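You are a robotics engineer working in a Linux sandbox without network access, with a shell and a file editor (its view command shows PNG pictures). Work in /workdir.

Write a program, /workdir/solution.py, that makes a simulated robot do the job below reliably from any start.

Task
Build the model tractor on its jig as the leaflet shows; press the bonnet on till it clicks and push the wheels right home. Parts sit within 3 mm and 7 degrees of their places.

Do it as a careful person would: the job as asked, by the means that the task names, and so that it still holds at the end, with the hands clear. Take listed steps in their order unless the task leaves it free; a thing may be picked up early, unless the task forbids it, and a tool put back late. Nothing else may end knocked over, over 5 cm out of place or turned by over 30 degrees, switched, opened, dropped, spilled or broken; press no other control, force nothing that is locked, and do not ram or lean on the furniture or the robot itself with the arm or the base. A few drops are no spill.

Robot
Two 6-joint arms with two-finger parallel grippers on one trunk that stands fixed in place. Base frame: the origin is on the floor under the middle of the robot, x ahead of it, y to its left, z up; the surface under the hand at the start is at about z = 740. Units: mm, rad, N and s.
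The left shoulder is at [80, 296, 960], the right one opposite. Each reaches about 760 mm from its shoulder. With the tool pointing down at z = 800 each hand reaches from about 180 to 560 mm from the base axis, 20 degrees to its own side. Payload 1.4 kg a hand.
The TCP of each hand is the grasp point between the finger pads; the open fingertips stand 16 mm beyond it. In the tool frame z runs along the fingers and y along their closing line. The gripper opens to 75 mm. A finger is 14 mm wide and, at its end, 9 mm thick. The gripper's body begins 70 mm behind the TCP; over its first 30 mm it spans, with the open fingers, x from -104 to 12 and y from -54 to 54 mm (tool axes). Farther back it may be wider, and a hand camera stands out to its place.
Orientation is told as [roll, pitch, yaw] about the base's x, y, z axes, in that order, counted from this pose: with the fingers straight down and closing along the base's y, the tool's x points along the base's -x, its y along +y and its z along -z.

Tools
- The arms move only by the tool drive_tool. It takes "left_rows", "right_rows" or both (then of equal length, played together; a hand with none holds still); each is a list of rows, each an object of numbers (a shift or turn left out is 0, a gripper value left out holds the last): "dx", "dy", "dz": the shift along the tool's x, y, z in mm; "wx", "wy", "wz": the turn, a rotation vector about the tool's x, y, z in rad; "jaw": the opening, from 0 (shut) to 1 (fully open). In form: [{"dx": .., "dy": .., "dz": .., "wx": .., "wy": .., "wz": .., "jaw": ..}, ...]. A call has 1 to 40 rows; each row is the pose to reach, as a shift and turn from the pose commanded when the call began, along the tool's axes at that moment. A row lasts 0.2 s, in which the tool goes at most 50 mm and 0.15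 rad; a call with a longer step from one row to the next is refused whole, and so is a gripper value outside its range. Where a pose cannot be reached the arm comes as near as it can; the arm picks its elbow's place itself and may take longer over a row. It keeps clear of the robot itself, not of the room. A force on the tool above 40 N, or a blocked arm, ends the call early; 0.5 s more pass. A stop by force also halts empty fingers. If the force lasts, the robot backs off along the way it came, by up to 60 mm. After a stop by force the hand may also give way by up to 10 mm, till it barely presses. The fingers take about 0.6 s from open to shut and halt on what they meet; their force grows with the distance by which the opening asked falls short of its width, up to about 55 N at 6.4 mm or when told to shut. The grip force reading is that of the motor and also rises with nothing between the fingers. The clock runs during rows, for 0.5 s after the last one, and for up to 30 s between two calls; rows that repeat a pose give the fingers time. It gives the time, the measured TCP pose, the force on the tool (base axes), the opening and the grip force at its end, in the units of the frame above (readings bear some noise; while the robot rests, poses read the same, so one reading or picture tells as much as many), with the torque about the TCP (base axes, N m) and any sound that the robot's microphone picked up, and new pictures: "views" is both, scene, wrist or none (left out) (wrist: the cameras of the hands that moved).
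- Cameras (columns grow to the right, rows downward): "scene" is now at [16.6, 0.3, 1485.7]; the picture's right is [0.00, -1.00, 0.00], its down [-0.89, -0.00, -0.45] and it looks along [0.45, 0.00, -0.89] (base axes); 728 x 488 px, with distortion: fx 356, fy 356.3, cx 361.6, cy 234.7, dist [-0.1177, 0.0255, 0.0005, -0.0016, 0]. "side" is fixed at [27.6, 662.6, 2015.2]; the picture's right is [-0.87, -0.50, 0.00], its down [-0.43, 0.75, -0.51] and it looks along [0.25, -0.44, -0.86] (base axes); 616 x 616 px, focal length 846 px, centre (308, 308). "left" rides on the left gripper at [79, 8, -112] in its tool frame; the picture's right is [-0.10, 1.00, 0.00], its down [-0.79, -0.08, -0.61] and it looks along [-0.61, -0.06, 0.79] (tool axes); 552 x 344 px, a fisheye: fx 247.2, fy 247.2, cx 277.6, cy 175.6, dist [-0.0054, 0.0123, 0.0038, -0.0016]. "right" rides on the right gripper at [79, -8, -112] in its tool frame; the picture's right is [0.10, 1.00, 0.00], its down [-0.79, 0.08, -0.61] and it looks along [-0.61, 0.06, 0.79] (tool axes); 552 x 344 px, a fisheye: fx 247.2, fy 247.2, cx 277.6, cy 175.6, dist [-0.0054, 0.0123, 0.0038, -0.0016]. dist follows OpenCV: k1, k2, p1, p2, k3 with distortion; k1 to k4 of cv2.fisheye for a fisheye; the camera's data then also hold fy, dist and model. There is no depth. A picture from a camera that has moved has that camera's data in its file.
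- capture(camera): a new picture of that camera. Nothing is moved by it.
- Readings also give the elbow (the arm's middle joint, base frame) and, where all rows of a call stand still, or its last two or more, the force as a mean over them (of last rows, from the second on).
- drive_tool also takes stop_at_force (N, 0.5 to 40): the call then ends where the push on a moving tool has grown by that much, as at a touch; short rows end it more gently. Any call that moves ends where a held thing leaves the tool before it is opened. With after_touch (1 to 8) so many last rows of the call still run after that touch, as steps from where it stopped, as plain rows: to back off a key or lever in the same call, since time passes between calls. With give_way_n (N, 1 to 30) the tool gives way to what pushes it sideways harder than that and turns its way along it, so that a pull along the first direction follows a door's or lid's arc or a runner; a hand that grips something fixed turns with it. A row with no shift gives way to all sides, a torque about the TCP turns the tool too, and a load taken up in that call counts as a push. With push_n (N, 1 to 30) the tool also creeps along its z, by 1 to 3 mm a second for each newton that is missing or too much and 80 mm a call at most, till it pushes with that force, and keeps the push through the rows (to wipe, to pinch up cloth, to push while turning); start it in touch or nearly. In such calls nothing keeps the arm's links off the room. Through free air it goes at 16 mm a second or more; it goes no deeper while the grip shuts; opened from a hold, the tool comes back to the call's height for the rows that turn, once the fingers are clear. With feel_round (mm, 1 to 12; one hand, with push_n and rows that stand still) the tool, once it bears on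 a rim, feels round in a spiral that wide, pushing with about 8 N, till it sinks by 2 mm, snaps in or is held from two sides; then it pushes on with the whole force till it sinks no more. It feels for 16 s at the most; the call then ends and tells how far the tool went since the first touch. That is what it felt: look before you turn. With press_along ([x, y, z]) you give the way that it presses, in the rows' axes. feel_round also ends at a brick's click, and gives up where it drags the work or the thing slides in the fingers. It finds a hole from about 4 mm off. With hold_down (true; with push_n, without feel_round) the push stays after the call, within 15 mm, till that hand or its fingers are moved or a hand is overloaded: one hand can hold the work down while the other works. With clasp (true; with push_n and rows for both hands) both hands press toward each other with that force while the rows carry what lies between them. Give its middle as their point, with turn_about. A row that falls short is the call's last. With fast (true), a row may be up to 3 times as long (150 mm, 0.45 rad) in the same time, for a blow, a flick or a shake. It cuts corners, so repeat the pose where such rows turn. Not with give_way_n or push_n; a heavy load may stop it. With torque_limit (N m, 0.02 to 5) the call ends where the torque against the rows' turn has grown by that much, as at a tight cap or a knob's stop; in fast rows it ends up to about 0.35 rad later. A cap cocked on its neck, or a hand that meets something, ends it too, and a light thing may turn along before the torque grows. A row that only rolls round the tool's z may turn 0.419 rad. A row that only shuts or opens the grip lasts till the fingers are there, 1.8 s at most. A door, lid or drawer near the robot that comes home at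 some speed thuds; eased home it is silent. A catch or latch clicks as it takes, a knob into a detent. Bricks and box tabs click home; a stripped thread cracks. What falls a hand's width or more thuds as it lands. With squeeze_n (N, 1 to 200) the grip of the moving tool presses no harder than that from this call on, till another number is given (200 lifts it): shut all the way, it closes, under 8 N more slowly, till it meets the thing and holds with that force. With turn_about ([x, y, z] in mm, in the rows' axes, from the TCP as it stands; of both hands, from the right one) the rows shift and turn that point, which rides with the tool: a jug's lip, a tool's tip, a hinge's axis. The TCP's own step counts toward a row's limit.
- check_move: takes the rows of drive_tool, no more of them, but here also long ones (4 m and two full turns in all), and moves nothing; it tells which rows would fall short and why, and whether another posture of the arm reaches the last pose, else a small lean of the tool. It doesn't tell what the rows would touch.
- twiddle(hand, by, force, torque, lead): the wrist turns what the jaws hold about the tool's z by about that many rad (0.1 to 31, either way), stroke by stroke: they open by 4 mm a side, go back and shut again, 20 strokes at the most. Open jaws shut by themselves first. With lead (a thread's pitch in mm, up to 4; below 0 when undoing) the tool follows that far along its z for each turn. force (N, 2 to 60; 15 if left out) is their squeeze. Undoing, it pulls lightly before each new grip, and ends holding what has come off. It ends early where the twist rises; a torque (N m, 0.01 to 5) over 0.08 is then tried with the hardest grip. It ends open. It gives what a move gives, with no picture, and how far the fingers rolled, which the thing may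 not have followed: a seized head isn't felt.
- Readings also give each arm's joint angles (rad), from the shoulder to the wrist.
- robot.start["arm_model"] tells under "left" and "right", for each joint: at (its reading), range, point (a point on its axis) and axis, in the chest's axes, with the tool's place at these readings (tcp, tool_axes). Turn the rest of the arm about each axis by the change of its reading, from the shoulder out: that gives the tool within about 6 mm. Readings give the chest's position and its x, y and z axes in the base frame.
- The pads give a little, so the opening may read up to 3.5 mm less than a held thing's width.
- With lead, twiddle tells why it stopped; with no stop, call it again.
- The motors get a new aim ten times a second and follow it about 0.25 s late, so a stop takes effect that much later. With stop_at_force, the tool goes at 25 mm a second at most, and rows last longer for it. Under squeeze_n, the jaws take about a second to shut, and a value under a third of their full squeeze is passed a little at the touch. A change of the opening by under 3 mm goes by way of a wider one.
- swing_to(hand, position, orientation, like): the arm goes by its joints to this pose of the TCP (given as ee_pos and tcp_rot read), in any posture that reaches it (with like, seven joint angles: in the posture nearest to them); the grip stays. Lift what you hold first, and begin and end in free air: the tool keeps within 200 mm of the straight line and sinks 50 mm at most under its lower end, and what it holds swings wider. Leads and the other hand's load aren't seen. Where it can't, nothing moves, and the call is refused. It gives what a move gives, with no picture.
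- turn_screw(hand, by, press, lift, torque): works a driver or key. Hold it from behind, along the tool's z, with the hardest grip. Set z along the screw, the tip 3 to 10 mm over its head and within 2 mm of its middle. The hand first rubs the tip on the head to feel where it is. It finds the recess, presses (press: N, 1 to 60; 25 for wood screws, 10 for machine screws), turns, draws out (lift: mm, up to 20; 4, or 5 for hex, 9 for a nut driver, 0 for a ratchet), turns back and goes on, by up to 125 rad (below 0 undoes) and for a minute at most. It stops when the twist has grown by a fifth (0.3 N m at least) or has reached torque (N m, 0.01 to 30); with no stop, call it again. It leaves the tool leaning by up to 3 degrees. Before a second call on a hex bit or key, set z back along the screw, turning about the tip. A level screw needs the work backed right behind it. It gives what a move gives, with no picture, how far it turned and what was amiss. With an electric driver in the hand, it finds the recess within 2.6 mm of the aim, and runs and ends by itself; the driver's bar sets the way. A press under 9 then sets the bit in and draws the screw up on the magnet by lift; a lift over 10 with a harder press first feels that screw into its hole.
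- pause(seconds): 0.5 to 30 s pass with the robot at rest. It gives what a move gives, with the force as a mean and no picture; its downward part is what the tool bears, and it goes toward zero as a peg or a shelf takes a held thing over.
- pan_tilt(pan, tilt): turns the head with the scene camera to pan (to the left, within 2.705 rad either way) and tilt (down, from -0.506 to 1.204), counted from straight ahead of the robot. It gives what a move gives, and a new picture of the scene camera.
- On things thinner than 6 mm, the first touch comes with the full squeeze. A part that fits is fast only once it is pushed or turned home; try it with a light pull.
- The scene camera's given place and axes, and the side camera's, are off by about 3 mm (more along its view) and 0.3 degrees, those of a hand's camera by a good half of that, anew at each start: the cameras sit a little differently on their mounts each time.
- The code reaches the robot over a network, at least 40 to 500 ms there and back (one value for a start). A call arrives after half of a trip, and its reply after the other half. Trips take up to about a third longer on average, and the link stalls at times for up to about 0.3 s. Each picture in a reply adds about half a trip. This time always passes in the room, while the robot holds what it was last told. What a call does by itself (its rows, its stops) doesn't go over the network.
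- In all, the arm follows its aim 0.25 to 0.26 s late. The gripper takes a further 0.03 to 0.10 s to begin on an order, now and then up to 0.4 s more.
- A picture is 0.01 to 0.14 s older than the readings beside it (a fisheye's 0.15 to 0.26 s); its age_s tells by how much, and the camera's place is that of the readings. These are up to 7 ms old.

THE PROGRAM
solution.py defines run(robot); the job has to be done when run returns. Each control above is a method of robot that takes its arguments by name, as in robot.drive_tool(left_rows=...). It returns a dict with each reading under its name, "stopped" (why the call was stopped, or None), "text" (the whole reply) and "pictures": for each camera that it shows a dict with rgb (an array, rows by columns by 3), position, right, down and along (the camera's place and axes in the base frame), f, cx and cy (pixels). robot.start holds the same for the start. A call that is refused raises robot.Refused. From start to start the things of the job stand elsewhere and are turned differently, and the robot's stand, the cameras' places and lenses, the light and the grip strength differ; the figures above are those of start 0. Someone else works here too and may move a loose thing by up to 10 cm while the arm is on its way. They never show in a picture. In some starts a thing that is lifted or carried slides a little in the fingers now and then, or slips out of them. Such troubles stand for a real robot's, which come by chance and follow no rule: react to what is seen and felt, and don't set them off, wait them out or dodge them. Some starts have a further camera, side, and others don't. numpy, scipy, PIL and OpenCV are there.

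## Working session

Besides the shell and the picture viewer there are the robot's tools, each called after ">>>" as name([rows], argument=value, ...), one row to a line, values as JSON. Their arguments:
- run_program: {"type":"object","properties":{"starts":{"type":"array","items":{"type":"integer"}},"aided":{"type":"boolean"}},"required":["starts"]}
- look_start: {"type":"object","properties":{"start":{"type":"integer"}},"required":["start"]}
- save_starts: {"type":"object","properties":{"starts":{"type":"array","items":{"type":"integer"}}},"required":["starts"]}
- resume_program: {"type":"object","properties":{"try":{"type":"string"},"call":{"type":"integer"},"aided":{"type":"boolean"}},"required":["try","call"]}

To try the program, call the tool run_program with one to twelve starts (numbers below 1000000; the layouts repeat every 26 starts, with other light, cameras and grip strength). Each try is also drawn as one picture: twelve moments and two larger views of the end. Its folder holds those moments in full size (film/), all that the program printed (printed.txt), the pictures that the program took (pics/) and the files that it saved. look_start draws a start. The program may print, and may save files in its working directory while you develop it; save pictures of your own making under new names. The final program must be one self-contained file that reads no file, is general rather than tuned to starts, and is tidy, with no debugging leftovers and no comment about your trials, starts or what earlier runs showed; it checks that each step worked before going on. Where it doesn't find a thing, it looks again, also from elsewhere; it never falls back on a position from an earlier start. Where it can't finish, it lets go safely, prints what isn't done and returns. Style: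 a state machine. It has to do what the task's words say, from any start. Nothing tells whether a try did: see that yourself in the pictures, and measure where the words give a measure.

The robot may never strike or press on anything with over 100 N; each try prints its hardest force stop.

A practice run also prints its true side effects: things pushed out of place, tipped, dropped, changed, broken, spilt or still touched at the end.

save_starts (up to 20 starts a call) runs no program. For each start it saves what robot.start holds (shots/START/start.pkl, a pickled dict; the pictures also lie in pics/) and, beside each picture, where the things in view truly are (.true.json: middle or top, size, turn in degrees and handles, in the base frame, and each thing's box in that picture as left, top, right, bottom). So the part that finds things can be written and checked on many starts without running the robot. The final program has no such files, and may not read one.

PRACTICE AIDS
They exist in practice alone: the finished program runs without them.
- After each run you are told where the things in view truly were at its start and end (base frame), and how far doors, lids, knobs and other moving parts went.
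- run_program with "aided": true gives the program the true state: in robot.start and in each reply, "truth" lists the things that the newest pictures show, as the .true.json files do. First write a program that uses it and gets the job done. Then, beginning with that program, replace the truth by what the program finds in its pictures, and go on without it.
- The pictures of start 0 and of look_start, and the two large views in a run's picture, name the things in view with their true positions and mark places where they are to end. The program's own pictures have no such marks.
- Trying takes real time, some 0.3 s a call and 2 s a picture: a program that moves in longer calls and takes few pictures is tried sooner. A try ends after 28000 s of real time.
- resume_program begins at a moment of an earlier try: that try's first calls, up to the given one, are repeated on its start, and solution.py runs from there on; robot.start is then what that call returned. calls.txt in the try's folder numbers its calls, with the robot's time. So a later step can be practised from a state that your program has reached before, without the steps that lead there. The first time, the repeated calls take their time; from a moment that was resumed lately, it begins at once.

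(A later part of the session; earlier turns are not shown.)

```bash
cd /workdir && ls && wc -l src/*
```

```text
dev
mont.py
pics
runs
shots
solution.py
src
start0
v
    17 src/00_head.py
   124 src/10_geometry.py
    80 src/20_kinematics.py
    72 src/25_calibration.py
   188 src/30_mat.py
   178 src/40_shape.py
    96 src/45_models.py
    23 src/47_slots.py
   147 src/50_sight.py
   189 src/52_search.py
   104 src/55_world.py
   172 src/60_arm.py
   349 src/65_cell.py
   178 src/68_survey.py
   372 src/70_plan.py
   203 src/80_hands.py
   157 src/85_fitting.py
   244 src/90_job.py
  2893 total
```

```bash
cd /workdir && cat src/60_arm* src/65_cell*
```

```text
# ----------------------------------------------------------------------------------------------
# One arm. Its joints are soft and have friction and backlash, so a command has to lead the wanted
# angle by a lag that depends on the way that the joint goes. "Links" are angles past the backlash.
# ----------------------------------------------------------------------------------------------
FULL_OPENING = 75.0
LEVERS = np.array([450, 450, 380, 230, 200, 110])


class Setback(Exception):
    """A step could not be done as planned."""


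class NoWay(Setback):
    """A move was not begun, since the arm could not have made it."""


def effort(change):
    """About how far (mm) the hand sweeps in a change of the joint angles."""
    return size(change * LEVERS)


class Arm:
    FRICTION = np.array([9.0, 21.0, 16.0, 17.0, 15.0, 15.0]) * 1e-3
    SAG = np.array([0.0, -3.0, -5.0, 1.0, 0.0, 0.0]) * 1e-3
    STIFFNESS = np.array([80.0, 80.0, 80.0, 15.0, 6.0, 5.0]) * 1e3

    def __init__(self, start, side):
        self.side, self.sign = side, 1 if side == 'left' else -1
        self.chain = Chain(start, side)
        self.command = read_pose(start, side)
        self.mount = self.read_mount = inv(self.command) @ camera_pose(start['pictures'][side])
        self.lens = Lens(start['pictures'][side])
        self.home = self.chain.ik(spin(EZ, 16 * self.sign, (300, 370 * self.sign, 1110)) @ spin(EY, -30) @ pose(R=TOOL_DOWN))[0]
        self.calibration = Calibration(self.chain, self.mount, pose())
        self.q = self.chain.ik(self.command)[0]
        self.slack, self.trail, self.letdowns, self.aim, self.retreat = np.zeros(6), [self.home], [], None, None
        self.lags = np.array([self.SAG, self.SAG + self.FRICTION, self.SAG - self.FRICTION])
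        self.opening, self.stopped_at = start[side + '_gripper_width'], None

    @property
    def links(self):
        return self.q - self.calibration.backlash * self.slack

    @property
    def tool(self):
        return self.tool_at(self.links)

    def tool_at(self, links):
        return self.calibration.camera(links, 0)[0] @ inv(self.mount)

    def limbs(self, links, tools):
        """Balls that stand for the forearm and the wrist behind true tool poses."""
        read, axes, points = self.chain.frames(links)
        elbow, wrist, motor = points[..., 2, :], points[..., 3, :], points[..., 4, :] + 22 * axes[..., 4, :]
        return [(LIMB, tools @ inv(read) @ pose(p)) for p in [*np.linspace(elbow, wrist, 5), motor]]

    def bodies(self, links=None, opening=None, finger=FINGER_HULL, palm=PALM_HULL):
        links = self.links if links is None else links
        tools = self.tool_at(links)
        return self.limbs(links, tools) + hand_bodies(tools, self.opening if opening is None else opening, finger, palm)

    def trunk_room(self, links, opening=None):
        """How much nearer the arm may come to the trunk, both as it reads and as it truly is."""
        read = self.chain.fk(links)
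        pts = outline_points(self.limbs(links, read)[2:] + hand_bodies(read, self.opening if opening is None else opening))
        true = apply(inv(self.calibration.from_base) @ self.tool_at(links) @ inv(read), pts)
        return np.minimum(trunk_distance(pts) - 10, trunk_distance(true) - 2).min(-1)

    def links_for(self, tools, rounds=3):
        """Link angles for true tool poses in the board frame, and their margins (rad)."""
        links, margin = self.chain.ik(inv(self.calibration.from_base) @ tools)
        links, margin, tools = links.reshape(-1, 6), np.reshape(margin, -1), np.asarray(tools)
        near = np.nonzero(margin > -0.15)[0]
        for _ in range(rounds if len(near) else 0):
            error = self.chain.fk(links[near]) @ inv(self.tool_at(links[near]))
            links[near], margin[near] = self.chain.ik(error @ tools.reshape(-1, 4, 4)[near])
        return links.reshape(tools.shape[:-2] + (6,)), margin.reshape(tools.shape[:-2])

    def dislike(self, tools):
        """A price for tool poses like those at which a step has failed."""
        return sum(2.5 * np.exp(-(distance / 40) ** 2 - (angle / 25) ** 2)
                   for distance, angle in (apart(tools, tool) for tool in self.letdowns))

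    def read(self, reply, passed=()):
        """Takes in a reading; passed holds the link angles that the arm was led through."""
        q = self.chain.ik(read_pose(reply, self.side))[0]
        self.opening = reply[self.side + '_gripper_width']
        if len(passed):
            steps = np.diff([self.links, *passed], axis=0)
            for step in steps * (np.abs(steps) > 1e-3):
                self.slack = np.clip(self.slack + step / 0.006, -1, 1)
        self.q = q

    def lead(self, ways):
        """By how much the command has to lead joints that go up (1), down (-1) or stay (0)."""
        return self.lags[ways, np.arange(6)]

    def led(self, path):
        """Commands that lead the joints along a path of link angles."""
        ways = [np.zeros(6, int)]
        for step in np.diff([self.links, *path], axis=0):
            ways.append(np.where(np.abs(step) > 3e-4, np.sign(step), ways[-1]).astype(int))
        return path + self.lead(np.array(ways[1:]))

    def learn_lags(self, ways):
        lag = self.chain.ik(self.command)[0] - self.links
        self.lags[ways, np.arange(6)] += 0.6 * np.clip(lag - self.lead(ways), -0.02, 0.02)

    def bearing(self, point, force):
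        """What the commands need on top for the tool to press with a force (N) at a point."""
        _, axes, points = self.chain.frames(self.links)
        to_base = inv(self.calibration.from_base)
        return np.cross(axes, apply(to_base, point) - points) @ (to_base[:3, :3] @ force) / self.STIFFNESS


class Stroke:
    """A short straight move after a run-up of every joint. It ends alike each time, despite their friction."""

    RUN_UP = np.array([16.0, 25.0, 25.0, 30.0, 30.0, 30.0]) * 1e-3

    def __init__(self, arm, goal, way_out, length, room):
        """The run-up is shortened, or a joint that hardly moves gets it from the other side, where room asks for it."""
        line, margin = arm.links_for(shifted(goal, np.outer(np.linspace(length, 0, round(length / 5.3) + 1), way_out)))
        if margin.min() < 0.015:
            raise Setback(f'the {arm.side} hand is at the end of its reach')
        moves = line[-1] - line[0]
        options = np.array(list(product((1, 0.6, 0.3), *[(1, -1)[:1 + idle] for idle in np.abs(moves) * LEVERS < 2.5])))
        shares, flips = options[:, :1], options[:, 1:]
        ways = np.where(flips * moves > 0, 1, -1)
        starts = line[-1] - ways * np.maximum(shares * self.RUN_UP, flips * np.abs(moves))
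        rooms = room(np.vstack([starts, line[0]]), np.vstack([starts - ways * arm.FRICTION, line[0]]))
        best = np.argmin(np.maximum(min(rooms[-1], 8) - rooms[:-1], 0) ** 2 / 12 + 2 * (1 - shares[:, 0]) + 0.3 * (flips < 0).sum(1))
        line = np.where(flips[best] > 0, line, line[-1])
        self.arm, self.goal, self.ways, self.start = arm, goal, ways[best], line[0]
        self.path = np.vstack([line[0] + np.outer((1, 1, 0.6, 0.2), starts[best] - line[0]), line, line[-1], line[-1]])
        self.lags = arm.lead(np.outer([-1, -1] + [1] * (len(self.path) - 2), self.ways))

    def rows(self, aim):
        """Link angles and commands, first for the way back to the start, then for the stroke to end at the aim."""
        change = np.diff(self.arm.links_for(np.array([self.goal, aim]))[0], axis=0)
        links, start = self.arm.links, self.start + change[0]
        back = np.linspace(links, start, 2 + int(apart(*self.arm.chain.fk([links, start]))[0] / 6))[1:]
        return np.vstack([back, self.path + change]), np.vstack([self.arm.led(back), self.path + self.lags + change])


def paced(arm, path, step):
    """Link angles for rows along a path, at most step mm (or a matching turn) each, slowing at the end."""
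    path = np.array([arm.links, *path])
    path = np.vstack([np.linspace(a, b, 1 + int(np.abs(a - b).max() / 0.05), endpoint=False)
                      for a, b in zip(path, path[1:])] + [path[-1]])
    tools = arm.chain.fk(path)
    distance, angle = apart(tools[:-1], tools[1:])
    gone = np.r_[0, np.cumsum(np.maximum(distance, 6 * angle) / step + 1e-9)]
    share = np.linspace(0, 1, int(1.3 * gone[-1]) + 3)[1:]
    share = 0.4 * share + 0.6 * share ** 2 * (3 - 2 * share)
    return np.stack([np.interp(share * gone[-1], gone, column) for column in path.T], 1)


def as_rows(start, poses):
    steps = inv(start) @ np.array(poses)
    return [dict(zip(('dx', 'dy', 'dz', 'wx', 'wy', 'wz'), map(float, row)))
            for row in np.hstack([steps[:, :3, 3], turn_of(steps)])]


def within_row_limits(start, poses):
    out = []
    for T in poses:
        d = gap(start, T)
        count = int(max(size(d[:3]) / 46, size(d[3:]) / 0.14)) + 1
        out += [nudged(start, d * (i + 1) / count) for i in range(count)]
        start = T
    return out
# ----------------------------------------------------------------------------------------------
# The robot among the things: moves that keep clear of them, and looks at them
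# ----------------------------------------------------------------------------------------------
CHASSIS_LEEWAY, ROLLED_LEEWAY = leeway((0.7, 0.7, 0.2), (0.15, 0.2, 0.4)), leeway((1.5, 0.7, 0.6), (0.3, 1.8, 0.5))
LEVEL = 4.0  # degrees


def rolled(degrees):
    """The chassis as it leans over an edge of its jig; the farther it leans, the more it has slid off that edge."""
    edge = pose((14 * np.sign(degrees), 0, 38))
    return shifted(edge @ spin(EY, degrees) @ inv(edge), -EX * degrees * abs(degrees) / 95)


def between(A, B, step):
    """Poses on the straight way from A (left out) to B."""
    distance, angle = apart(A, B)
    count = int(max(distance, 3 * angle) / step) + 1
    return nudged(A, np.outer(np.arange(1, count + 1) / count, gap(A, B)))


class Cell:
    def __init__(self, robot):
        self.robot, self.random = robot, np.random.default_rng(1)
        self.arms = [Arm(robot.start, side) for side in ('left', 'right')]
        self.balances = {camera: np.ones(3) for camera in ('left', 'right', 'scene')}
        self.chassis = Thing('chassis', pose())
        self.things = [self.chassis] + [Thing(kind) for kind in MAIN_PAINTS for slot in SLOTS if slot.kind == kind]
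        self.views, self.head, self.sound_samples = [], None, []
        self.latched = self.askew = False
        self.set_board(pose((420, 0, 750)))

    def ask(self, control, **arguments):
        """Calls one of the robot's controls, and listens for the bonnet's catch."""
        reply = getattr(self.robot, control)(**arguments)
        for sound in re.findall(r'\b(?:snap|click|pop)', reply['text'].partition('heard')[2]):
            self.latched = sound != 'pop'
        return reply

    def set_board(self, board):
        self.board = board
        for arm in self.arms:
            arm.calibration.from_base = inv(board)

    def other(self, arm):
        return self.arms[arm is self.arms[0]]

    def thing(self, kind):
        return next(thing for thing in self.things if thing.kind == kind)

    def loose(self):
        return [thing for thing in self.things[1:] if not thing.slot and not thing.hand]

    def missing(self):
        return [thing for thing in self.loose() if thing.place is None]

    def held_by(self, arm):
        return next((thing for thing in self.things if thing.hand is arm), None)

    def free_arms(self):
        return [arm for arm in self.arms if not self.held_by(arm)]

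    @property
    def lean(self):
        """By how many degrees the chassis leans to its right."""
        return np.degrees(np.arcsin(self.chassis.pose[0, 2]))

    def slot_pose(self, slot):
        """Where a part belongs, and the way that it comes out."""
        base = self.thing(slot.on).pose
        return base @ slot.place, base[:3, :3] @ slot.way_out

    def nearest_seat(self, slot, T):
        """Of the poses, all alike, in which a part sits in a slot: the one that is turned least from T."""
        seats = self.slot_pose(slot)[0] @ symmetries(slot.kind)
        return seats[apart(seats, T)[1].argmin()]

    def bodies(self, *left_out):
        return FIXTURES + [thing.body for thing in self.things if thing not in left_out and thing.pose is not None]

    def robot_bodies(self, *arms):
        return [body for arm in arms for body in arm.bodies(finger=FINGER, palm=PALM)]

    # -- room to move ---------------------------------------------------------------------------
    def obstacles(self, arm, more=(), left_out=None):
        """What an arm has to keep clear of; more holds bodies of the other arm as it will be later."""
        other = [*self.other(arm).bodies(), *more]
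        return Obstacles([*self.bodies(self.held_by(arm), left_out), *other]), Berth(other)

    def clearance(self, arm, links, obstacles, rough=False, opening=None):
        moving, held = arm.bodies(links, opening), self.held_by(arm)
        (things, other_arm), load = obstacles, [(held.shape, moving[-1][1] @ held.grip)] if held else []
        pts = corners(moving + load)
        return np.minimum.reduce([ground_distance(pts).min(-1), furniture_distance(pts).min(-1),
                                  things.distance(moving + load, rough=rough), other_arm.distance(moving)])

    def vias(self, arm, ends):
        """Postures above and behind the ends of a move, toward home, and some at random."""
        tools = arm.tool_at(ends)
        near, margin = arm.links_for(np.concatenate([shifted(tools, EZ * d) for d in (25, 60, 110)]
                                                    + [backed(tools, d) for d in (30, 80, 150)]
                                                    + [shifted(tools, (d / 6, 0, d)) for d in (60, 130)]), 1)
        folded = [ends + share * (arm.home - ends) * (0, 1, 1, 1, 0, 0) for share in (0.15, 0.3, 0.6, 1.0)]
        drawn = ends[0] + self.random.random((30, 6)) * (ends[1] - ends[0])
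        drawn += self.random.random((30, 1)) * (arm.home - drawn) + self.random.normal(0, 0.2, (30, 6))
        return np.clip(np.vstack([near[margin > 0.04], *folded, arm.home, *arm.trail, drawn]),
                       arm.chain.lo + 0.04, arm.chain.hi - 0.04)

    def route(self, arm, goal, opening=None, caution=1.0):
        """Link angles to pass on a clear way to the goal, or None. Away from its ends the way needs more room."""
        ends, obstacles = np.array([arm.links, goal]), self.obstacles(arm)
        room, trunk_room = self.clearance(arm, ends, obstacles, False, opening) * 0.8 - 1.5, arm.trunk_room(ends, opening) - 1

        def clear(links, rough):
            gone, ample = caution * effort(links[:, None] - ends), (FIELD_RANGE - 2) * caution ** 0.5
            good = self.clearance(arm, links, obstacles, rough, opening) >= np.minimum((room + gone / 6).min(1), ample)
            return good & (arm.trunk_room(links, opening) >= np.minimum((trunk_room + gone / 25).min(1), 14))

        @lru_cache(None)
        def passable(a, b):
            links = np.linspace(nodes[a], nodes[b], 2 + int(lengths[a, b] / 14))
            return clear(links[1::2], True).all() and clear(links, False).all()

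        vias = self.vias(arm, ends)
        nodes = np.vstack([ends, vias[clear(vias, True)]])
        lengths = effort(nodes[:, None] - nodes) + 20
        for _ in range(300):
            onward, path = shortest_path(lengths, indices=1, return_predecessors=True)[1], [0]
            if onward[0] < 0:
                break
            while path[-1] != 1:
                path.append(onward[path[-1]])
            blocked = next((edge for edge in zip(path, path[1:]) if not passable(*sorted(edge))), None)
            if blocked is None:
                return list(nodes[path[1:]])
            lengths[blocked] = lengths[blocked[::-1]] = np.inf
        return None

    # -- moves ----------------------------------------------------------------------------------
    def regain(self, arm):
        """A stop leaves the commanded pose unknown; a swing to where the hand is makes it known again."""
        with suppress(self.robot.Refused):
            if arm.stopped_at:
                place, turn, joints = (list(arm.stopped_at[arm.side + key]) for key in ('_ee_pos', '_tcp_rot', '_joint angles'))
                arm.read(self.ask('swing_to', hand=arm.side, position=place, orientation=turn, like=joints))
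                arm.command, arm.stopped_at = read_pose(arm.stopped_at, arm.side), None

    def drive(self, arm, commands, passed=(), opening=None, **limits):
        """Plays commanded poses; passed holds the link angles that they are to bring about."""
        self.regain(arm)
        commands = within_row_limits(arm.command, commands)
        while commands:
            now, commands = commands[:40], commands[40:]
            rows = as_rows(arm.command, now)
            if opening is not None:
                rows[0]['jaw'] = float(np.clip(opening / FULL_OPENING, 0, 1))
            order = {arm.side + '_rows': rows}
            if len(rows) > 2 and 'fall short' in self.ask('check_move', **order)['text']:
                note('  SHORT', self.robot.last['text'].split('(', 1)[1][:110])
                raise NoWay(f'the {arm.side} arm cannot go that way')
            reply = self.ask('drive_tool', **order, **limits)
            arm.command = now[-1]
            for each in self.arms:
                each.read(reply, passed if each is arm and not commands and not reply['stopped'] else ())
            distance, angle = apart(arm.command, read_pose(reply, arm.side))
            if reply['stopped'] or 'out of reach' in reply['text'] or (not commands and (distance > 45 or angle > 9)):
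                for each in self.arms:
                    each.command, each.stopped_at = read_pose(reply, each.side), reply
                    if self.held_by(each) and re.search(f'{each.side} hand.*left the tool', reply['stopped'] or ''):
                        self.held_by(each).drop()
                raise Setback(f"the {arm.side} hand was {reply['stopped'] or 'short of its aim'}")

    def follow(self, arm, path, step, rest=2, opening=None):
        path = paced(arm, path, step)
        commands = arm.chain.fk(arm.led(path))
        self.drive(arm, [*commands] + [commands[-1]] * rest, path, opening)

    def travel(self, arm, goal, opening=None, way=None):
        for caution in (1, 1, 0.5, 0.25):
            way = way or self.route(arm, goal, opening, caution)
        if way is None:
            raise Setback(f'the {arm.side} hand has no clear way')
        arm.trail, arm.retreat = arm.trail[-10:] + [arm.links, *way[:-1]], None
        self.follow(arm, way, 32, opening=opening)

    def slide(self, arm, tool, step=7):
        """A straight move of the tool."""
        links, margin = arm.links_for(between(arm.tool, tool, 6))
        if margin.min() < 0.01:
            raise Setback(f'the {arm.side} hand is at the end of its reach')
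        self.follow(arm, links, step)

    def stroke(self, arm, goal, way_out, length, deeper=0.0):
        """A stroke whose run-up has room, also when it is aimed deeper than the goal."""
        obstacles = self.obstacles(arm)
        onward = np.diff(arm.links_for(shifted(goal, np.outer((0, -deeper), way_out)))[0], axis=0)

        def room(links, commands):
            return np.minimum.reduce([self.clearance(arm, links, obstacles), arm.trunk_room(commands) + 8,
                                      self.clearance(arm, links + onward, obstacles)])

        return Stroke(arm, goal, way_out, length, room)

    def strike(self, stroke, aim):
        path, commands = stroke.rows(aim)
        self.drive(stroke.arm, stroke.arm.chain.fk(commands), path)

    def press(self, arm, tool, point, force):
        """A straight move of the tool, at whose end it presses with a force for a moment."""
        path = paced(arm, arm.links_for(between(arm.tool, tool, 6))[0], 5)
        path = np.vstack([path, [path[-1]] * 13])
        share = np.interp(np.arange(-len(path), 0), (-15, -11, -6, -1), (0, 1, 1, 0))
        self.drive(arm, arm.chain.fk(arm.led(path) + np.outer(share, arm.bearing(point, force))), path)

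    def wiggle(self, arm, tool, way_out):
        """Leans toward poses round one that lies beyond what the tool touches, so that a lead-in can draw a part in."""
        rounds = swung(way_out, np.arange(12) * np.pi / 3, unit(np.cross(way_out, EY))) * np.linspace(1.0, 2.2, 12)[:, None]
        links = arm.links_for(shifted(tool, np.vstack([rounds, (0, 0, 0)])))[0]
        commands = links + arm.lead(np.where(links > arm.links, 1, -1))
        self.drive(arm, arm.chain.fk(np.repeat(commands, 2, 0)))

    def ease(self, arm):
        """Takes the load off the joints."""
        now, slack = arm.chain.ik(arm.command)[0], arm.links + arm.SAG
        self.drive(arm, arm.chain.fk(np.linspace(now, slack, 3)[1:]))

    def set_jaws(self, arm, opening, squeeze=200):
        self.drive(arm, [arm.command], opening=opening, squeeze_n=squeeze)

    def park(self, *arms):
        """Takes arms home, in an order that leaves each a way."""
        arms = [arm for arm in arms if effort(arm.links - arm.home) > 30]
        while arms:
            arm, way = next(((arm, way) for arm in arms for way in [self.route(arm, arm.home)] if way), (arms[0], None))
            if way is None:
                self.slide(arm, shifted(arm.tool, 30 * EZ))
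            self.travel(arm, arm.home, way=way)
            arms.remove(arm)

    # -- looks ----------------------------------------------------------------------------------
    def look(self, arm):
        picture = self.ask('capture', camera=arm.side)['pictures'][arm.side]
        calibration = arm.calibration
        arm.q = arm.chain.ik(camera_pose(picture) @ inv(arm.read_mount))[0]
        guess, spread = calibration.camera(arm.q, arm.slack)[0], calibration.spread(arm.q, arm.slack)
        located = locate_camera(picture['rgb'], Lens(picture), guess, spread)
        if located:
            calibration.learn(arm.q, arm.slack, *located)
        view = self.view(arm.side, picture, calibration.camera(arm.q, arm.slack)[0], 1.0 if located else 0.3)
        self.views = self.views[-39:] + [view]
        return view

    def view(self, camera, picture, cam, trust):
        self.balances[camera] = white_balance(picture['rgb'], self.balances[camera])
        return View(picture, cam, self.robot_bodies(*self.arms), self.balances[camera], trust)

    def follow_base(self, base, views):
        """Measures the chassis, or a part that carries another; what is fitted goes along with the chassis."""
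        def fit_near(guess, prior):
            self.place_base(base, guess)
            return fit_edges(base.shape, guess, views, self.bodies(base), prior)

        fit = fit_near(pose(), CHASSIS_LEEWAY) if base is self.chassis else fit_near(base.place, leeway(0.5, 0.4))
        if base is self.chassis and fit.share < 0.52 and fit.length > 12:
            leaning = max((fit_near(rolled(degrees), ROLLED_LEEWAY) for degrees in range(-20, 21, 4) if degrees),
                          key=lambda fit: fit.share)
            note('  leaning %.2f %.2f' % (fit.share, leaning.share), show(leaning.pose))
            fit = leaning if leaning.share > max(fit.share + 0.12, FAIR_SHARE) else fit
        self.place_base(base, fit.pose)
        share = fit.share if fit.length > 12 else FAIR_SHARE
        self.askew = share < FAIR_SHARE or abs(self.lean) > LEVEL
        return share

    def place_base(self, base, place):
        change = place @ inv(base.place)
        for thing in self.things:
            if thing is base or (thing.slot and base is self.chassis):
                thing.place = rigid(change @ thing.place)

    def tool_turns(self, arm, target, count):
        """Turns of the tool, at random, such as the arm may take near a point."""
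        draw, toward = self.random.uniform, apply(self.board, target) - arm.chain.points[0]
        R = (spin(EZ, np.degrees(np.arctan2(toward[1], toward[0])) + draw(-20, 20, count))
             @ spin(EY, draw(-65, 10, count)) @ spin(EX, draw(-50, 50, count)) @ spin(EZ, draw(-115, 115, count)))
        return pose(R=(inv(self.board) @ R)[:, :3, :3] @ TOOL_DOWN)

    def viewpoints(self, arm, target, near, far, count=2500):
        """Link angles and camera poses, at random, that show a point above the fingers."""
        draw, cams = self.random.uniform, self.tool_turns(arm, target, count) @ arm.mount
        rays = arm.lens.rays(np.stack([draw(100, 455, count), draw(50, 120, count)], 1))
        cams[:, :3, 3] = target - (cams[:, :3, :3] @ rays[..., None])[..., 0] * draw(near, far, (count, 1))
        tools = cams @ inv(arm.mount)
        lowest = 35 if len(arm.calibration.samples) > 1 else 140
        good = (arm.chain.ik(self.board @ tools)[1] > 0.15) & (tools[:, 2, 3] > lowest) & (cams[:, 2, 3] > 70)
        if not good.any():
            return np.zeros((0, 6)), cams[good]
        links, margin = arm.links_for(tools[good], 1)
        return links[margin > 0.1], cams[good][margin > 0.1]

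    def go_to_see(self, arms, pts, hidden_by, price, near=150, far=270, keep_off=()):
        """Takes one of the arms to where some points show best; price rates the directions of view."""
        target, choices = pts.mean(0), []
        for arm in arms:
            links, cams = self.viewpoints(arm, target, near, far)
            sight = target - cams[:, :3, 3]
            marks = in_frame(arm.lens, apply(inv(cams), MAT_MARKS), 10)
            mat = (marks[1] & (marks[0][..., 1] < 170) & (size(MAT_MARKS - cams[:, None, :3, 3]) < 380)).sum(1)
            costs = (price(unit(sight)) + size(sight) / 100 + effort(links - arm.links) / 1200
                     + np.maximum(12 - mat, 0) / 4)
            best, obstacles = np.argsort(costs), self.obstacles(arm, keep_off)
            for rough, kept in ((True, 40), (False, 25)):
                best = best[self.clearance(arm, links[best], obstacles, rough) > 18][:kept] if len(best) else best
            best = best[arm.trunk_room(links[best]) > 15] if len(best) else best
            bodies = hidden_by + self.robot_bodies(self.other(arm))
            for i in best:
                d = pts - cams[i, :3, 3]
                own = hand_bodies(cams[i] @ inv(arm.mount), arm.opening, FINGER, PALM)
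                shown = in_frame(arm.lens, apply(inv(cams[i]), pts), 12)[1]
                shown &= reach_along(bodies + own, cams[i, :3, 3], unit(d)) > size(d) - 1
                choices.append((costs[i] + 4 * (1 - shown.mean()), arm, links[i]))
        for _, arm, links in sorted(choices, key=lambda choice: choice[0])[:8]:
            way = self.route(arm, links)
            if way:
                with suppress(NoWay):
                    self.travel(arm, links, way=way)
                    return arm
        raise Setback('no hand can look there')

    def look_from_head(self):
        picture = self.ask('capture', camera='scene')['pictures']['scene']
        board = find_board(picture, self.board[2, 3])
        guess = inv(self.board if board is None else board) @ camera_pose(picture)
        located = locate_head(picture, guess)
        if located is not None:
            self.follow_board(located)
        return self.view('scene', picture, guess if located is None else located, 0.3)

    def follow_board(self, head):
        """Notices from the head's pose in the board frame whether the board has slid, and allows for it."""
        if self.head is None:
            self.head = head
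        slide = gap(pose(), head @ inv(self.head)) * (1, 1, 0, 0, 0, 1)
        note('  board', slide[:2], '%.2f' % np.degrees(slide[5]))
        if size(slide[:2]) + 150 * abs(slide[5]) > 1.5:
            self.head, slide = head, nudged(pose(), slide)
            self.set_board(self.board @ inv(slide))
            for arm, samples in zip(self.arms, self.sound_samples):
                if samples:
                    arm.calibration.refit([(q, slack, slide @ cam, weight) for q, slack, cam, weight in samples])
        self.sound_samples = [arm.calibration.samples for arm in self.arms]
```

```bash
cd /workdir && cat src/80_hands* src/85_fitting*
```

```text
# ----------------------------------------------------------------------------------------------
# What the hands do with a part
# ----------------------------------------------------------------------------------------------
def held_leeway(arm, shift):
    """A held part can only slide and turn between the pads."""
    R = np.kron(np.eye(2), arm.tool[:3, :3])
    return R @ leeway((shift, 0.5, shift), (0.4, 1.5 * shift, 0.4)) @ R.T


def holds(arm, width):
    """Whether the shut fingers' opening suits a part's width; the pads give a little."""
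    return max(width - 4.5, 0.75) < arm.opening < width + 2


class Hands:
    def __init__(self, cell):
        self.cell = cell

    def reach(self, arm, tool, way_out, length, within=2.0):
        """Brings the tool to a pose in free air."""
        stroke, aim = self.cell.stroke(arm, tool, way_out, length), tool
        for attempt in range(3):
            self.cell.strike(stroke, aim)
            miss = gap(arm.tool, tool)
            note('  reach', miss[:3], np.degrees(miss[3:]))
            if attempt == 0 and size(miss[:3]) < 3 * within:
                arm.learn_lags(stroke.ways)
            if size(miss[:3]) < within:
                return
            aim = nudged(aim, miss * min(0.6 if attempt else 1, 3 * within / size(miss[:3])))
        self.cell.ease(arm)
        if size(miss[:3]) > 2 * within:
            raise Setback(f'the {arm.side} hand does not get to its place')

    def grasp(self, arm, thing, step, doubt):
        """Closes a hand on a part, after a last look at it; gives the part's pose in the tool's frame."""
        cell, grasp, width = self.cell, step.grasp, step.width
        arm.aim = thing.pose @ grasp @ step.lean
        cell.travel(arm, arm.links_for(backed(arm.aim))[0], step.opening)
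        fit = fit_edges(thing.shape, thing.pose, [cell.look(arm)], cell.bodies(thing), doubt)
        note('  refit', show(fit.pose, thing.pose), '%.2f %.0f' % (fit.share, fit.length), cell.robot.file)
        if fit.share < FAIR_SHARE and fit.length > 12:
            thing.examined = False
            raise Setback(f'the {thing.kind} is not where it was')
        tool = fit.pose @ grasp @ step.lean
        thing.place, thing.examined = fit.pose, False
        arm.retreat = SimpleNamespace(tool=backed(tool), opening=step.opening)
        self.reach(arm, tool, -tool[:3, 2], BACK_OFF)
        cell.set_jaws(arm, 0, squeeze_for(thing.kind, width))
        note('  width %.1f of %.1f' % (arm.opening, width), show(arm.tool, tool))
        if not holds(arm, width):
            raise Setback(f'the {arm.side} hand has not got the {thing.kind} as meant')
        meant = inv(arm.tool) @ tool
        return nudged(meant, np.r_[0, -meant[1, 3], 0, np.cross(meant[:3, 1], EY)]) @ inv(grasp)

    def grip(self, thing, step):
        self.cell.park(self.cell.other(step.arm))
        thing.place = step.place
        thing.hold(step.arm, self.grasp(step.arm, thing, step, leeway(0.7, 1)), step.width)

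    def take(self, thing, step):
        cell, arm = self.cell, step.arm
        self.grip(thing, step)
        arm.retreat.tool = shifted(arm.tool, EZ * LIFT)
        cell.slide(arm, arm.retreat.tool)
        self.check_grip(thing)

    def hand_over(self, thing, step):
        cell, giver, taker = self.cell, step.arm, self.cell.other(step.arm)
        cell.park(taker)
        giver.aim = step.tool
        cell.travel(giver, giver.links_for(step.tool)[0])
        self.check_grip(thing)
        grip = self.grasp(taker, thing, step, leeway(2.5, 1))
        opening = open_for(thing.width)
        thing.hold(taker, grip, step.width)
        taker.retreat = None
        cell.set_jaws(giver, opening)
        cell.slide(giver, backed(giver.tool, 45))
        self.check_grip(thing)

    def put_down(self, thing, place):
        cell, arm = self.cell, thing.hand
        cell.park(cell.other(arm))
        arm.aim = place @ inv(thing.grip)
        cell.travel(arm, arm.links_for(shifted(arm.aim, EZ * LIFT))[0])
        self.measure_grip(thing, [cell.look(arm)], True)
        tool = place @ inv(thing.grip)
        cell.press(arm, tool, thing.middle, -1.0 * EZ)
        note('  down', show(arm.tool, tool))
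        self.let_go(thing)

    def nudge(self, thing, step):
        cell, arm = self.cell, step.arm
        cell.park(cell.other(arm))
        arm.aim = step.tool
        cell.travel(arm, arm.links_for(shifted(step.tool, DESCENT * EZ))[0], 0)
        cell.look(arm)
        arm.retreat = SimpleNamespace(tool=arm.tool, opening=0)
        self.reach(arm, step.tool, EZ, DESCENT, 3.0)
        thing.place, thing.examined, thing.overview = step.place, False, None
        cell.slide(arm, shifted(step.tool, step.shift), 4)
        cell.slide(arm, shifted(step.tool, step.shift - 10 * unit(step.shift) + DESCENT * EZ))

    def level(self, bonnet, step):
        """Takes the leaning tractor by its bonnet, draws it against the low side of its jig, and sets it down there."""
        cell, arm = self.cell, step.arm
        cell.park(cell.other(arm))
        low_side, cheek = np.sign(cell.lean) * EX, np.array([0, 30, 43.0])
        tool = bonnet.slot.place @ inv(self.grasp(arm, bonnet, step, leeway(0.7, 1)))
        cell.press(arm, shifted(arm.tool, 3 * low_side), cheek, 1.5 * low_side)
        cell.press(arm, shifted(tool, 2.5 * low_side), cheek, -4 * EZ)
        note('  levelled', off(arm.tool, tool))
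        cell.ease(arm)
        cell.place_base(cell.chassis, pose())
        arm.retreat.tool = backed(arm.tool)
        self.draw_back(arm)

    def let_go(self, thing):
        """Opens the fingers and draws them back, so wide and along such a line as leaves them the most room."""
        cell, arm = self.cell, thing.hand
        cell.ease(arm)
        thing.place, thing.hand = thing.pose, None
        spares, slants = np.array(list(product((3.5, SPARE_TO_LEAVE, 13, 19, 26), (0, -0.35, 0.35, -0.8, 0.8)))).T
        openings, steps = open_for(thing.width, spares), np.linspace(0, BACK_OFF, 8)
        tools = arm.tool @ pose(unit(np.outer(slants, EX) - EZ)[:, None] * steps[:, None])
        links, margin = arm.links_for(tools)
        room = cell.clearance(arm, links.reshape(-1, 6), cell.obstacles(arm), False, np.repeat(openings, len(steps)))
        room = np.minimum(room.reshape(margin.shape), arm.trunk_room(links[:, -1], openings)[:, None] + 3 + BACK_OFF - steps)
        best = np.argmin(np.exp(-room / 3).sum(1) + 0.1 * np.abs(slants) + 10 * (margin.min(1) < 0.02))
        note('  leaves', spares[best], slants[best], room[best])
        arm.retreat = SimpleNamespace(tool=tools[best, -1], opening=openings[best])
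        self.draw_back(arm)

    def draw_back(self, arm):
        retreat, arm.retreat = arm.retreat, None
        if not self.cell.held_by(arm):
            self.cell.set_jaws(arm, retreat.opening)
        self.cell.slide(arm, retreat.tool)

    def withdraw(self, arm):
        """After a setback: takes a hand back into free air, and notes the pose that let it down.
        A bonnet that has clicked is let go, or it would lift the tractor."""
        held = self.cell.held_by(arm)
        if held and arm.opening < max(held.width - 6, 0.75):
            held.drop()
        elif held and held.kind == 'bonnet' and self.cell.latched:
            self.let_go(held)
        if arm.aim is not None:
            arm.letdowns.append(arm.aim)
            arm.aim = None
        if arm.retreat:
            self.draw_back(arm)

    def measure_grip(self, thing, views, wide):
        """Finds how a held part lies between the fingers; gives the share of its edges that were found."""
        arm, others = thing.hand, self.cell.bodies(thing)
        prior = held_leeway(arm, 0.5 if not wide else 1.3 if len(views) == 1 else 2.0)
        last = arm.tool @ nudged(thing.first_grip, gap(thing.first_grip, thing.grip) * (1, 0.6, 1, 0.6, 1, 0.6))
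        down = unit(np.cross(arm.tool[:3, 1], np.cross(-EZ + 0.05 * arm.tool[:3, 2], arm.tool[:3, 1])))
        guesses = [last]
        if wide:
            guesses += [*shifted(last, np.outer((3.5, 7), down)), arm.tool @ thing.first_grip]
        fits = [fit_edges(thing.shape, guess, views, others, prior) for guess in guesses]
        fit = max(fits, key=lambda fit: fit.share - size(gap(thing.pose, fit.pose)[:3]) / 150)
        note('  grip', show(fit.pose, thing.pose), np.array([f.share for f in fits]) * 100, '%.0f' % fit.length, self.cell.robot.file) if wide else 0
        if wide and fit.share < 0.55 and fit.length > 12:
            twisted = self.twisted_fit(thing, views)
            note('  finds', show(twisted.pose, thing.pose), '%.2f > %.2f %.0f %d' % (fit.share, twisted.share, twisted.length, len(views)))
            if twisted.share > max(fit.share + 0.12, FAIR_SHARE + 0.08) and twisted.length > 25:
                fit, thing.first_grip = twisted, inv(arm.tool) @ twisted.pose
        if fit.share >= FAIR_SHARE:
            thing.grip = inv(arm.tool) @ fit.pose
        return fit.share if fit.length > 12 else FAIR_SHARE

    def twisted_fit(self, thing, views):
        """The best fit of a held part if it has slid or turned far between the pads, or rolled on its edges."""
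        pads, others = thing.hand.tool @ pose(9 * EZ), self.cell.bodies(thing)

        def best(changes, prior):
            guesses = pads @ np.array(changes) @ inv(pads) @ thing.pose
            return max((fit_edges(thing.shape, T, views, others, prior) for T in guesses), key=lambda fit: fit.share)

        slid = best([*spin(EY, np.arange(-30, 31, 10)), *pose(6 * np.array([EX, -EX, EZ, -EZ]))],
                    held_leeway(thing.hand, 2.5))
        rolled_over = best([spin(EY, turn) @ spin(axis, roll)
                            for turn, axis, roll in product((-10, 0, 10), (EX, EZ), (-10, 10))], leeway(3, 4))
        rolled_over.share -= 0.07  # it is the less likely
        return max(slid, rolled_over, key=lambda fit: fit.share)

    def finds_grip(self, thing):
        """Looks with both hands for a held part, and tells whether it is known again how that lies."""
        cell, arm = self.cell, thing.hand
        views, pts = [cell.look(arm)], apply(thing.pose, thing.shape.few_points)
        own = unit(thing.middle - views[0].eye)
        with suppress(Setback):
            views.append(cell.look(cell.go_to_see([cell.other(arm)], pts, cell.bodies(thing),
                                                  lambda d: 2 * np.abs(d @ own), 150, 330)))
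        return self.measure_grip(thing, views, True) > FAIR_SHARE

    def check_grip(self, thing):
        if self.measure_grip(thing, [self.cell.look(thing.hand)], True) < FAIR_SHARE:
            raise Setback(f'the {thing.kind} is not in the hand as it should be')
# ----------------------------------------------------------------------------------------------
# Fitting a held part into its slot: short strokes, each aimed by what both hands' cameras show
# ----------------------------------------------------------------------------------------------
class Search:
    """Odds for where a hole truly lies, across the way in, from where the pictures put it."""

    STEP = 0.15

    def __init__(self, way_out):
        first = unit(np.cross(way_out, EY))
        a, b = np.mgrid[-22:23, -22:23] * self.STEP
        self.places = a[..., None] * first + b[..., None] * np.cross(way_out, first)
        self.odds = (1 + (a * a + b * b) / 0.6) ** -2.2

    def missed_at(self, place):
        self.odds *= 0.15 + 0.85 / (1 + np.exp(np.minimum((0.7 - size(self.places - place)) / 0.12, 50)))

    @property
    def best(self):
        return self.places.reshape(-1, 3)[ndimage.gaussian_filter(self.odds, 0.65 / self.STEP, mode='constant').argmax()]


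class Fitting:
    def __init__(self, hands, thing, slot, seat):
        self.hands, self.cell, self.thing, self.slot = hands, hands.cell, thing, slot
        self.arm, self.eyes, self.planned_grip = thing.hand, [thing.hand], thing.first_grip
        self.share = self.base_share = 1.0
        self.turn, self.goal = inv(self.cell.slot_pose(slot)[0]) @ seat, seat
        reachable = [hover for hover in HOVERS if self.arm.links_for(self.tool_at(slot.depth + hover))[1] > 0.06]
        self.hover = max(reachable, default=min(HOVERS))

    @property
    def way_out(self):
        return self.cell.slot_pose(self.slot)[1]

    @property
    def seat(self):
        """The chosen one of the poses, all alike, in which the part sits in its slot."""
        return self.cell.slot_pose(self.slot)[0] @ self.turn

    def nose(self, T):
        return apply(T, -self.slot.nose * self.way_out @ self.seat[:3, :3])

    def offset(self):
        """How far the part's nose is from home: along the way out, and across it."""
        off = self.nose(self.thing.pose) - self.nose(self.seat)
        return off @ self.way_out, off - self.way_out * (off @ self.way_out)

    def entered(self):
        height, aside = self.offset()
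        return height < self.slot.depth - 2.2 and size(aside) < (3 if height > self.slot.depth - 6 else 4.5)

    def tool_at(self, height, aside=0.0):
        return shifted(self.goal, self.way_out * height + aside) @ inv(self.thing.grip)

    @property
    def given_way(self):
        """Whether the chassis leans under the push; it will right itself, so the goal stays."""
        return apart(self.seat, self.goal)[1] > 2.5

    def look(self):
        """New views from the hands, and from them the pose of what the part goes onto."""
        views = [self.cell.look(arm) for arm in self.eyes]
        self.base_share = self.cell.follow_base(self.cell.thing(self.slot.on), views)
        return views

    def watch(self, arriving=False):
        views = self.look()
        if self.base_share < FAIR_SHARE - 0.07:
            raise Setback(f'the {self.slot.on} is not where it was')
        if arriving or not self.given_way:
            self.goal = self.seat
        share = self.hands.measure_grip(self.thing, views, arriving)
        if share < max(FAIR_SHARE, self.share - 0.14) and not arriving:
            share = self.hands.measure_grip(self.thing, views, True)
        self.share = share
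        if share < FAIR_SHARE:
            raise Setback(f'the {self.thing.kind} is not in the hand as it should be')
        note_shares(share, self.base_share)

    def post_observer(self):
        """Puts the other hand where it sees the part's leading side from a new direction, if it can."""
        cell, arm, thing, way_out, tool = self.cell, self.arm, self.thing, self.way_out, self.tool_at(0)
        skin = apply(shifted(self.seat, way_out * (self.slot.depth + 3)), thing.shape.skin)
        leading = skin[np.argsort(skin @ way_out)[:len(skin) // 2]]
        own = unit(leading.mean(0) - apply(arm.tool, arm.mount[:3, 3]))
        swept = [body for T in (tool, backed(tool)) for body in arm.bodies(arm.links_for(T)[0])]
        with suppress(Setback):
            self.eyes = [arm, cell.go_to_see([cell.other(arm)], leading[::len(leading) // 25], cell.bodies(thing),
                                             lambda d: 2 * np.abs(d @ own) + 1.5 * (d @ way_out) ** 2, 150, 330, swept)]

    def approach(self):
        cell, arm = self.cell, self.arm
        cell.park(cell.other(arm))
        arm.aim = self.tool_at(0)
        cell.travel(arm, arm.links_for(self.tool_at(self.slot.depth + self.hover))[0])
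        self.post_observer()
        self.watch(arriving=True)

    def strike(self, stroke, aim):
        if self.thing.first_grip is not self.planned_grip:
            raise Setback(f'the {self.thing.kind} has turned in the hand')
        self.cell.strike(stroke, aim)
        self.watch()

    def enter(self):
        """Brings the part's nose into the mouth of its slot."""
        cell, arm, depth, way_out = self.cell, self.arm, self.slot.depth, self.way_out
        arm.retreat = SimpleNamespace(tool=arm.tool, opening=open_for(self.thing.width))
        stroke, search = cell.stroke(arm, self.tool_at(depth + 5), way_out, self.hover - 5, 8.5), Search(way_out)
        self.strike(stroke, stroke.goal)
        arm.learn_lags(stroke.ways)
        bias, leaned = gap(stroke.goal, arm.tool), 0
        note('  hover', off(self.thing.pose, self.seat), SHARES, 'bias', bias[:3], np.degrees(bias[3:]), show(cell.chassis.pose), len(self.eyes))
        for strokes in range(2, 12):
            aim = nudged(self.tool_at(depth - 3.5, search.best), -bias)
            self.strike(stroke, aim)
            height, aside = self.offset()
            note('  peck', search.best, '%.1f' % (height - depth), aside, off(self.thing.pose, self.seat), SHARES, cell.robot.file)
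            if size(aside) > 9 or height > depth + 12:
                break
            if self.entered():
                return
            miss = gap(aim, arm.tool)[:3] - bias[:3]
            bias[:3] += (miss - way_out * (miss @ way_out)) / min(strokes, 3)
            if size(aside - search.best) < 1.7 and not self.given_way and self.wiggles_in((search.best - aside) / 2):
                return
            search.missed_at(aside)
            leaned += abs(cell.lean) * self.given_way
            if leaned > 12:
                raise Setback(f'the chassis gives way to the {self.thing.kind}')
        raise Setback(f'the {self.thing.kind} does not go in')

    def wiggles_in(self, toward):
        """Wiggles the part on the mouth of its slot, for as long as it sinks."""
        for _ in range(3):
            height = self.offset()[0]
            self.cell.wiggle(self.arm, shifted(self.arm.tool, toward - 5.5 * self.way_out), self.way_out)
            self.watch()
            note('  wiggle %.1f' % (self.offset()[0] - self.slot.depth), self.offset()[1], SHARES, show(self.cell.chassis.pose))
            if self.entered() or self.given_way or self.offset()[0] > height - 0.8 or size(self.offset()[1]) > 3:
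                break
            toward = 0
        return self.entered()

    def push_home(self):
        cell, slot, correction = self.cell, self.slot, np.zeros(3)
        for force in slot.forces:
            cell.press(self.arm, self.tool_at(0, correction), self.nose(self.thing.pose), -self.way_out * force)
            self.watch()
            note('  pressed %.0f' % force, off(self.thing.pose, self.seat), SHARES, cell.robot.force[self.arm.side], 'base', show(cell.chassis.pose), cell.robot.file)
            height, aside = self.offset()
            if size(aside) > 5:
                raise Setback(f'the {self.thing.kind} has missed its slot')
            if height < 0.8 and (cell.latched or not slot.clicks):
                return
            correction -= 0.8 * aside
```

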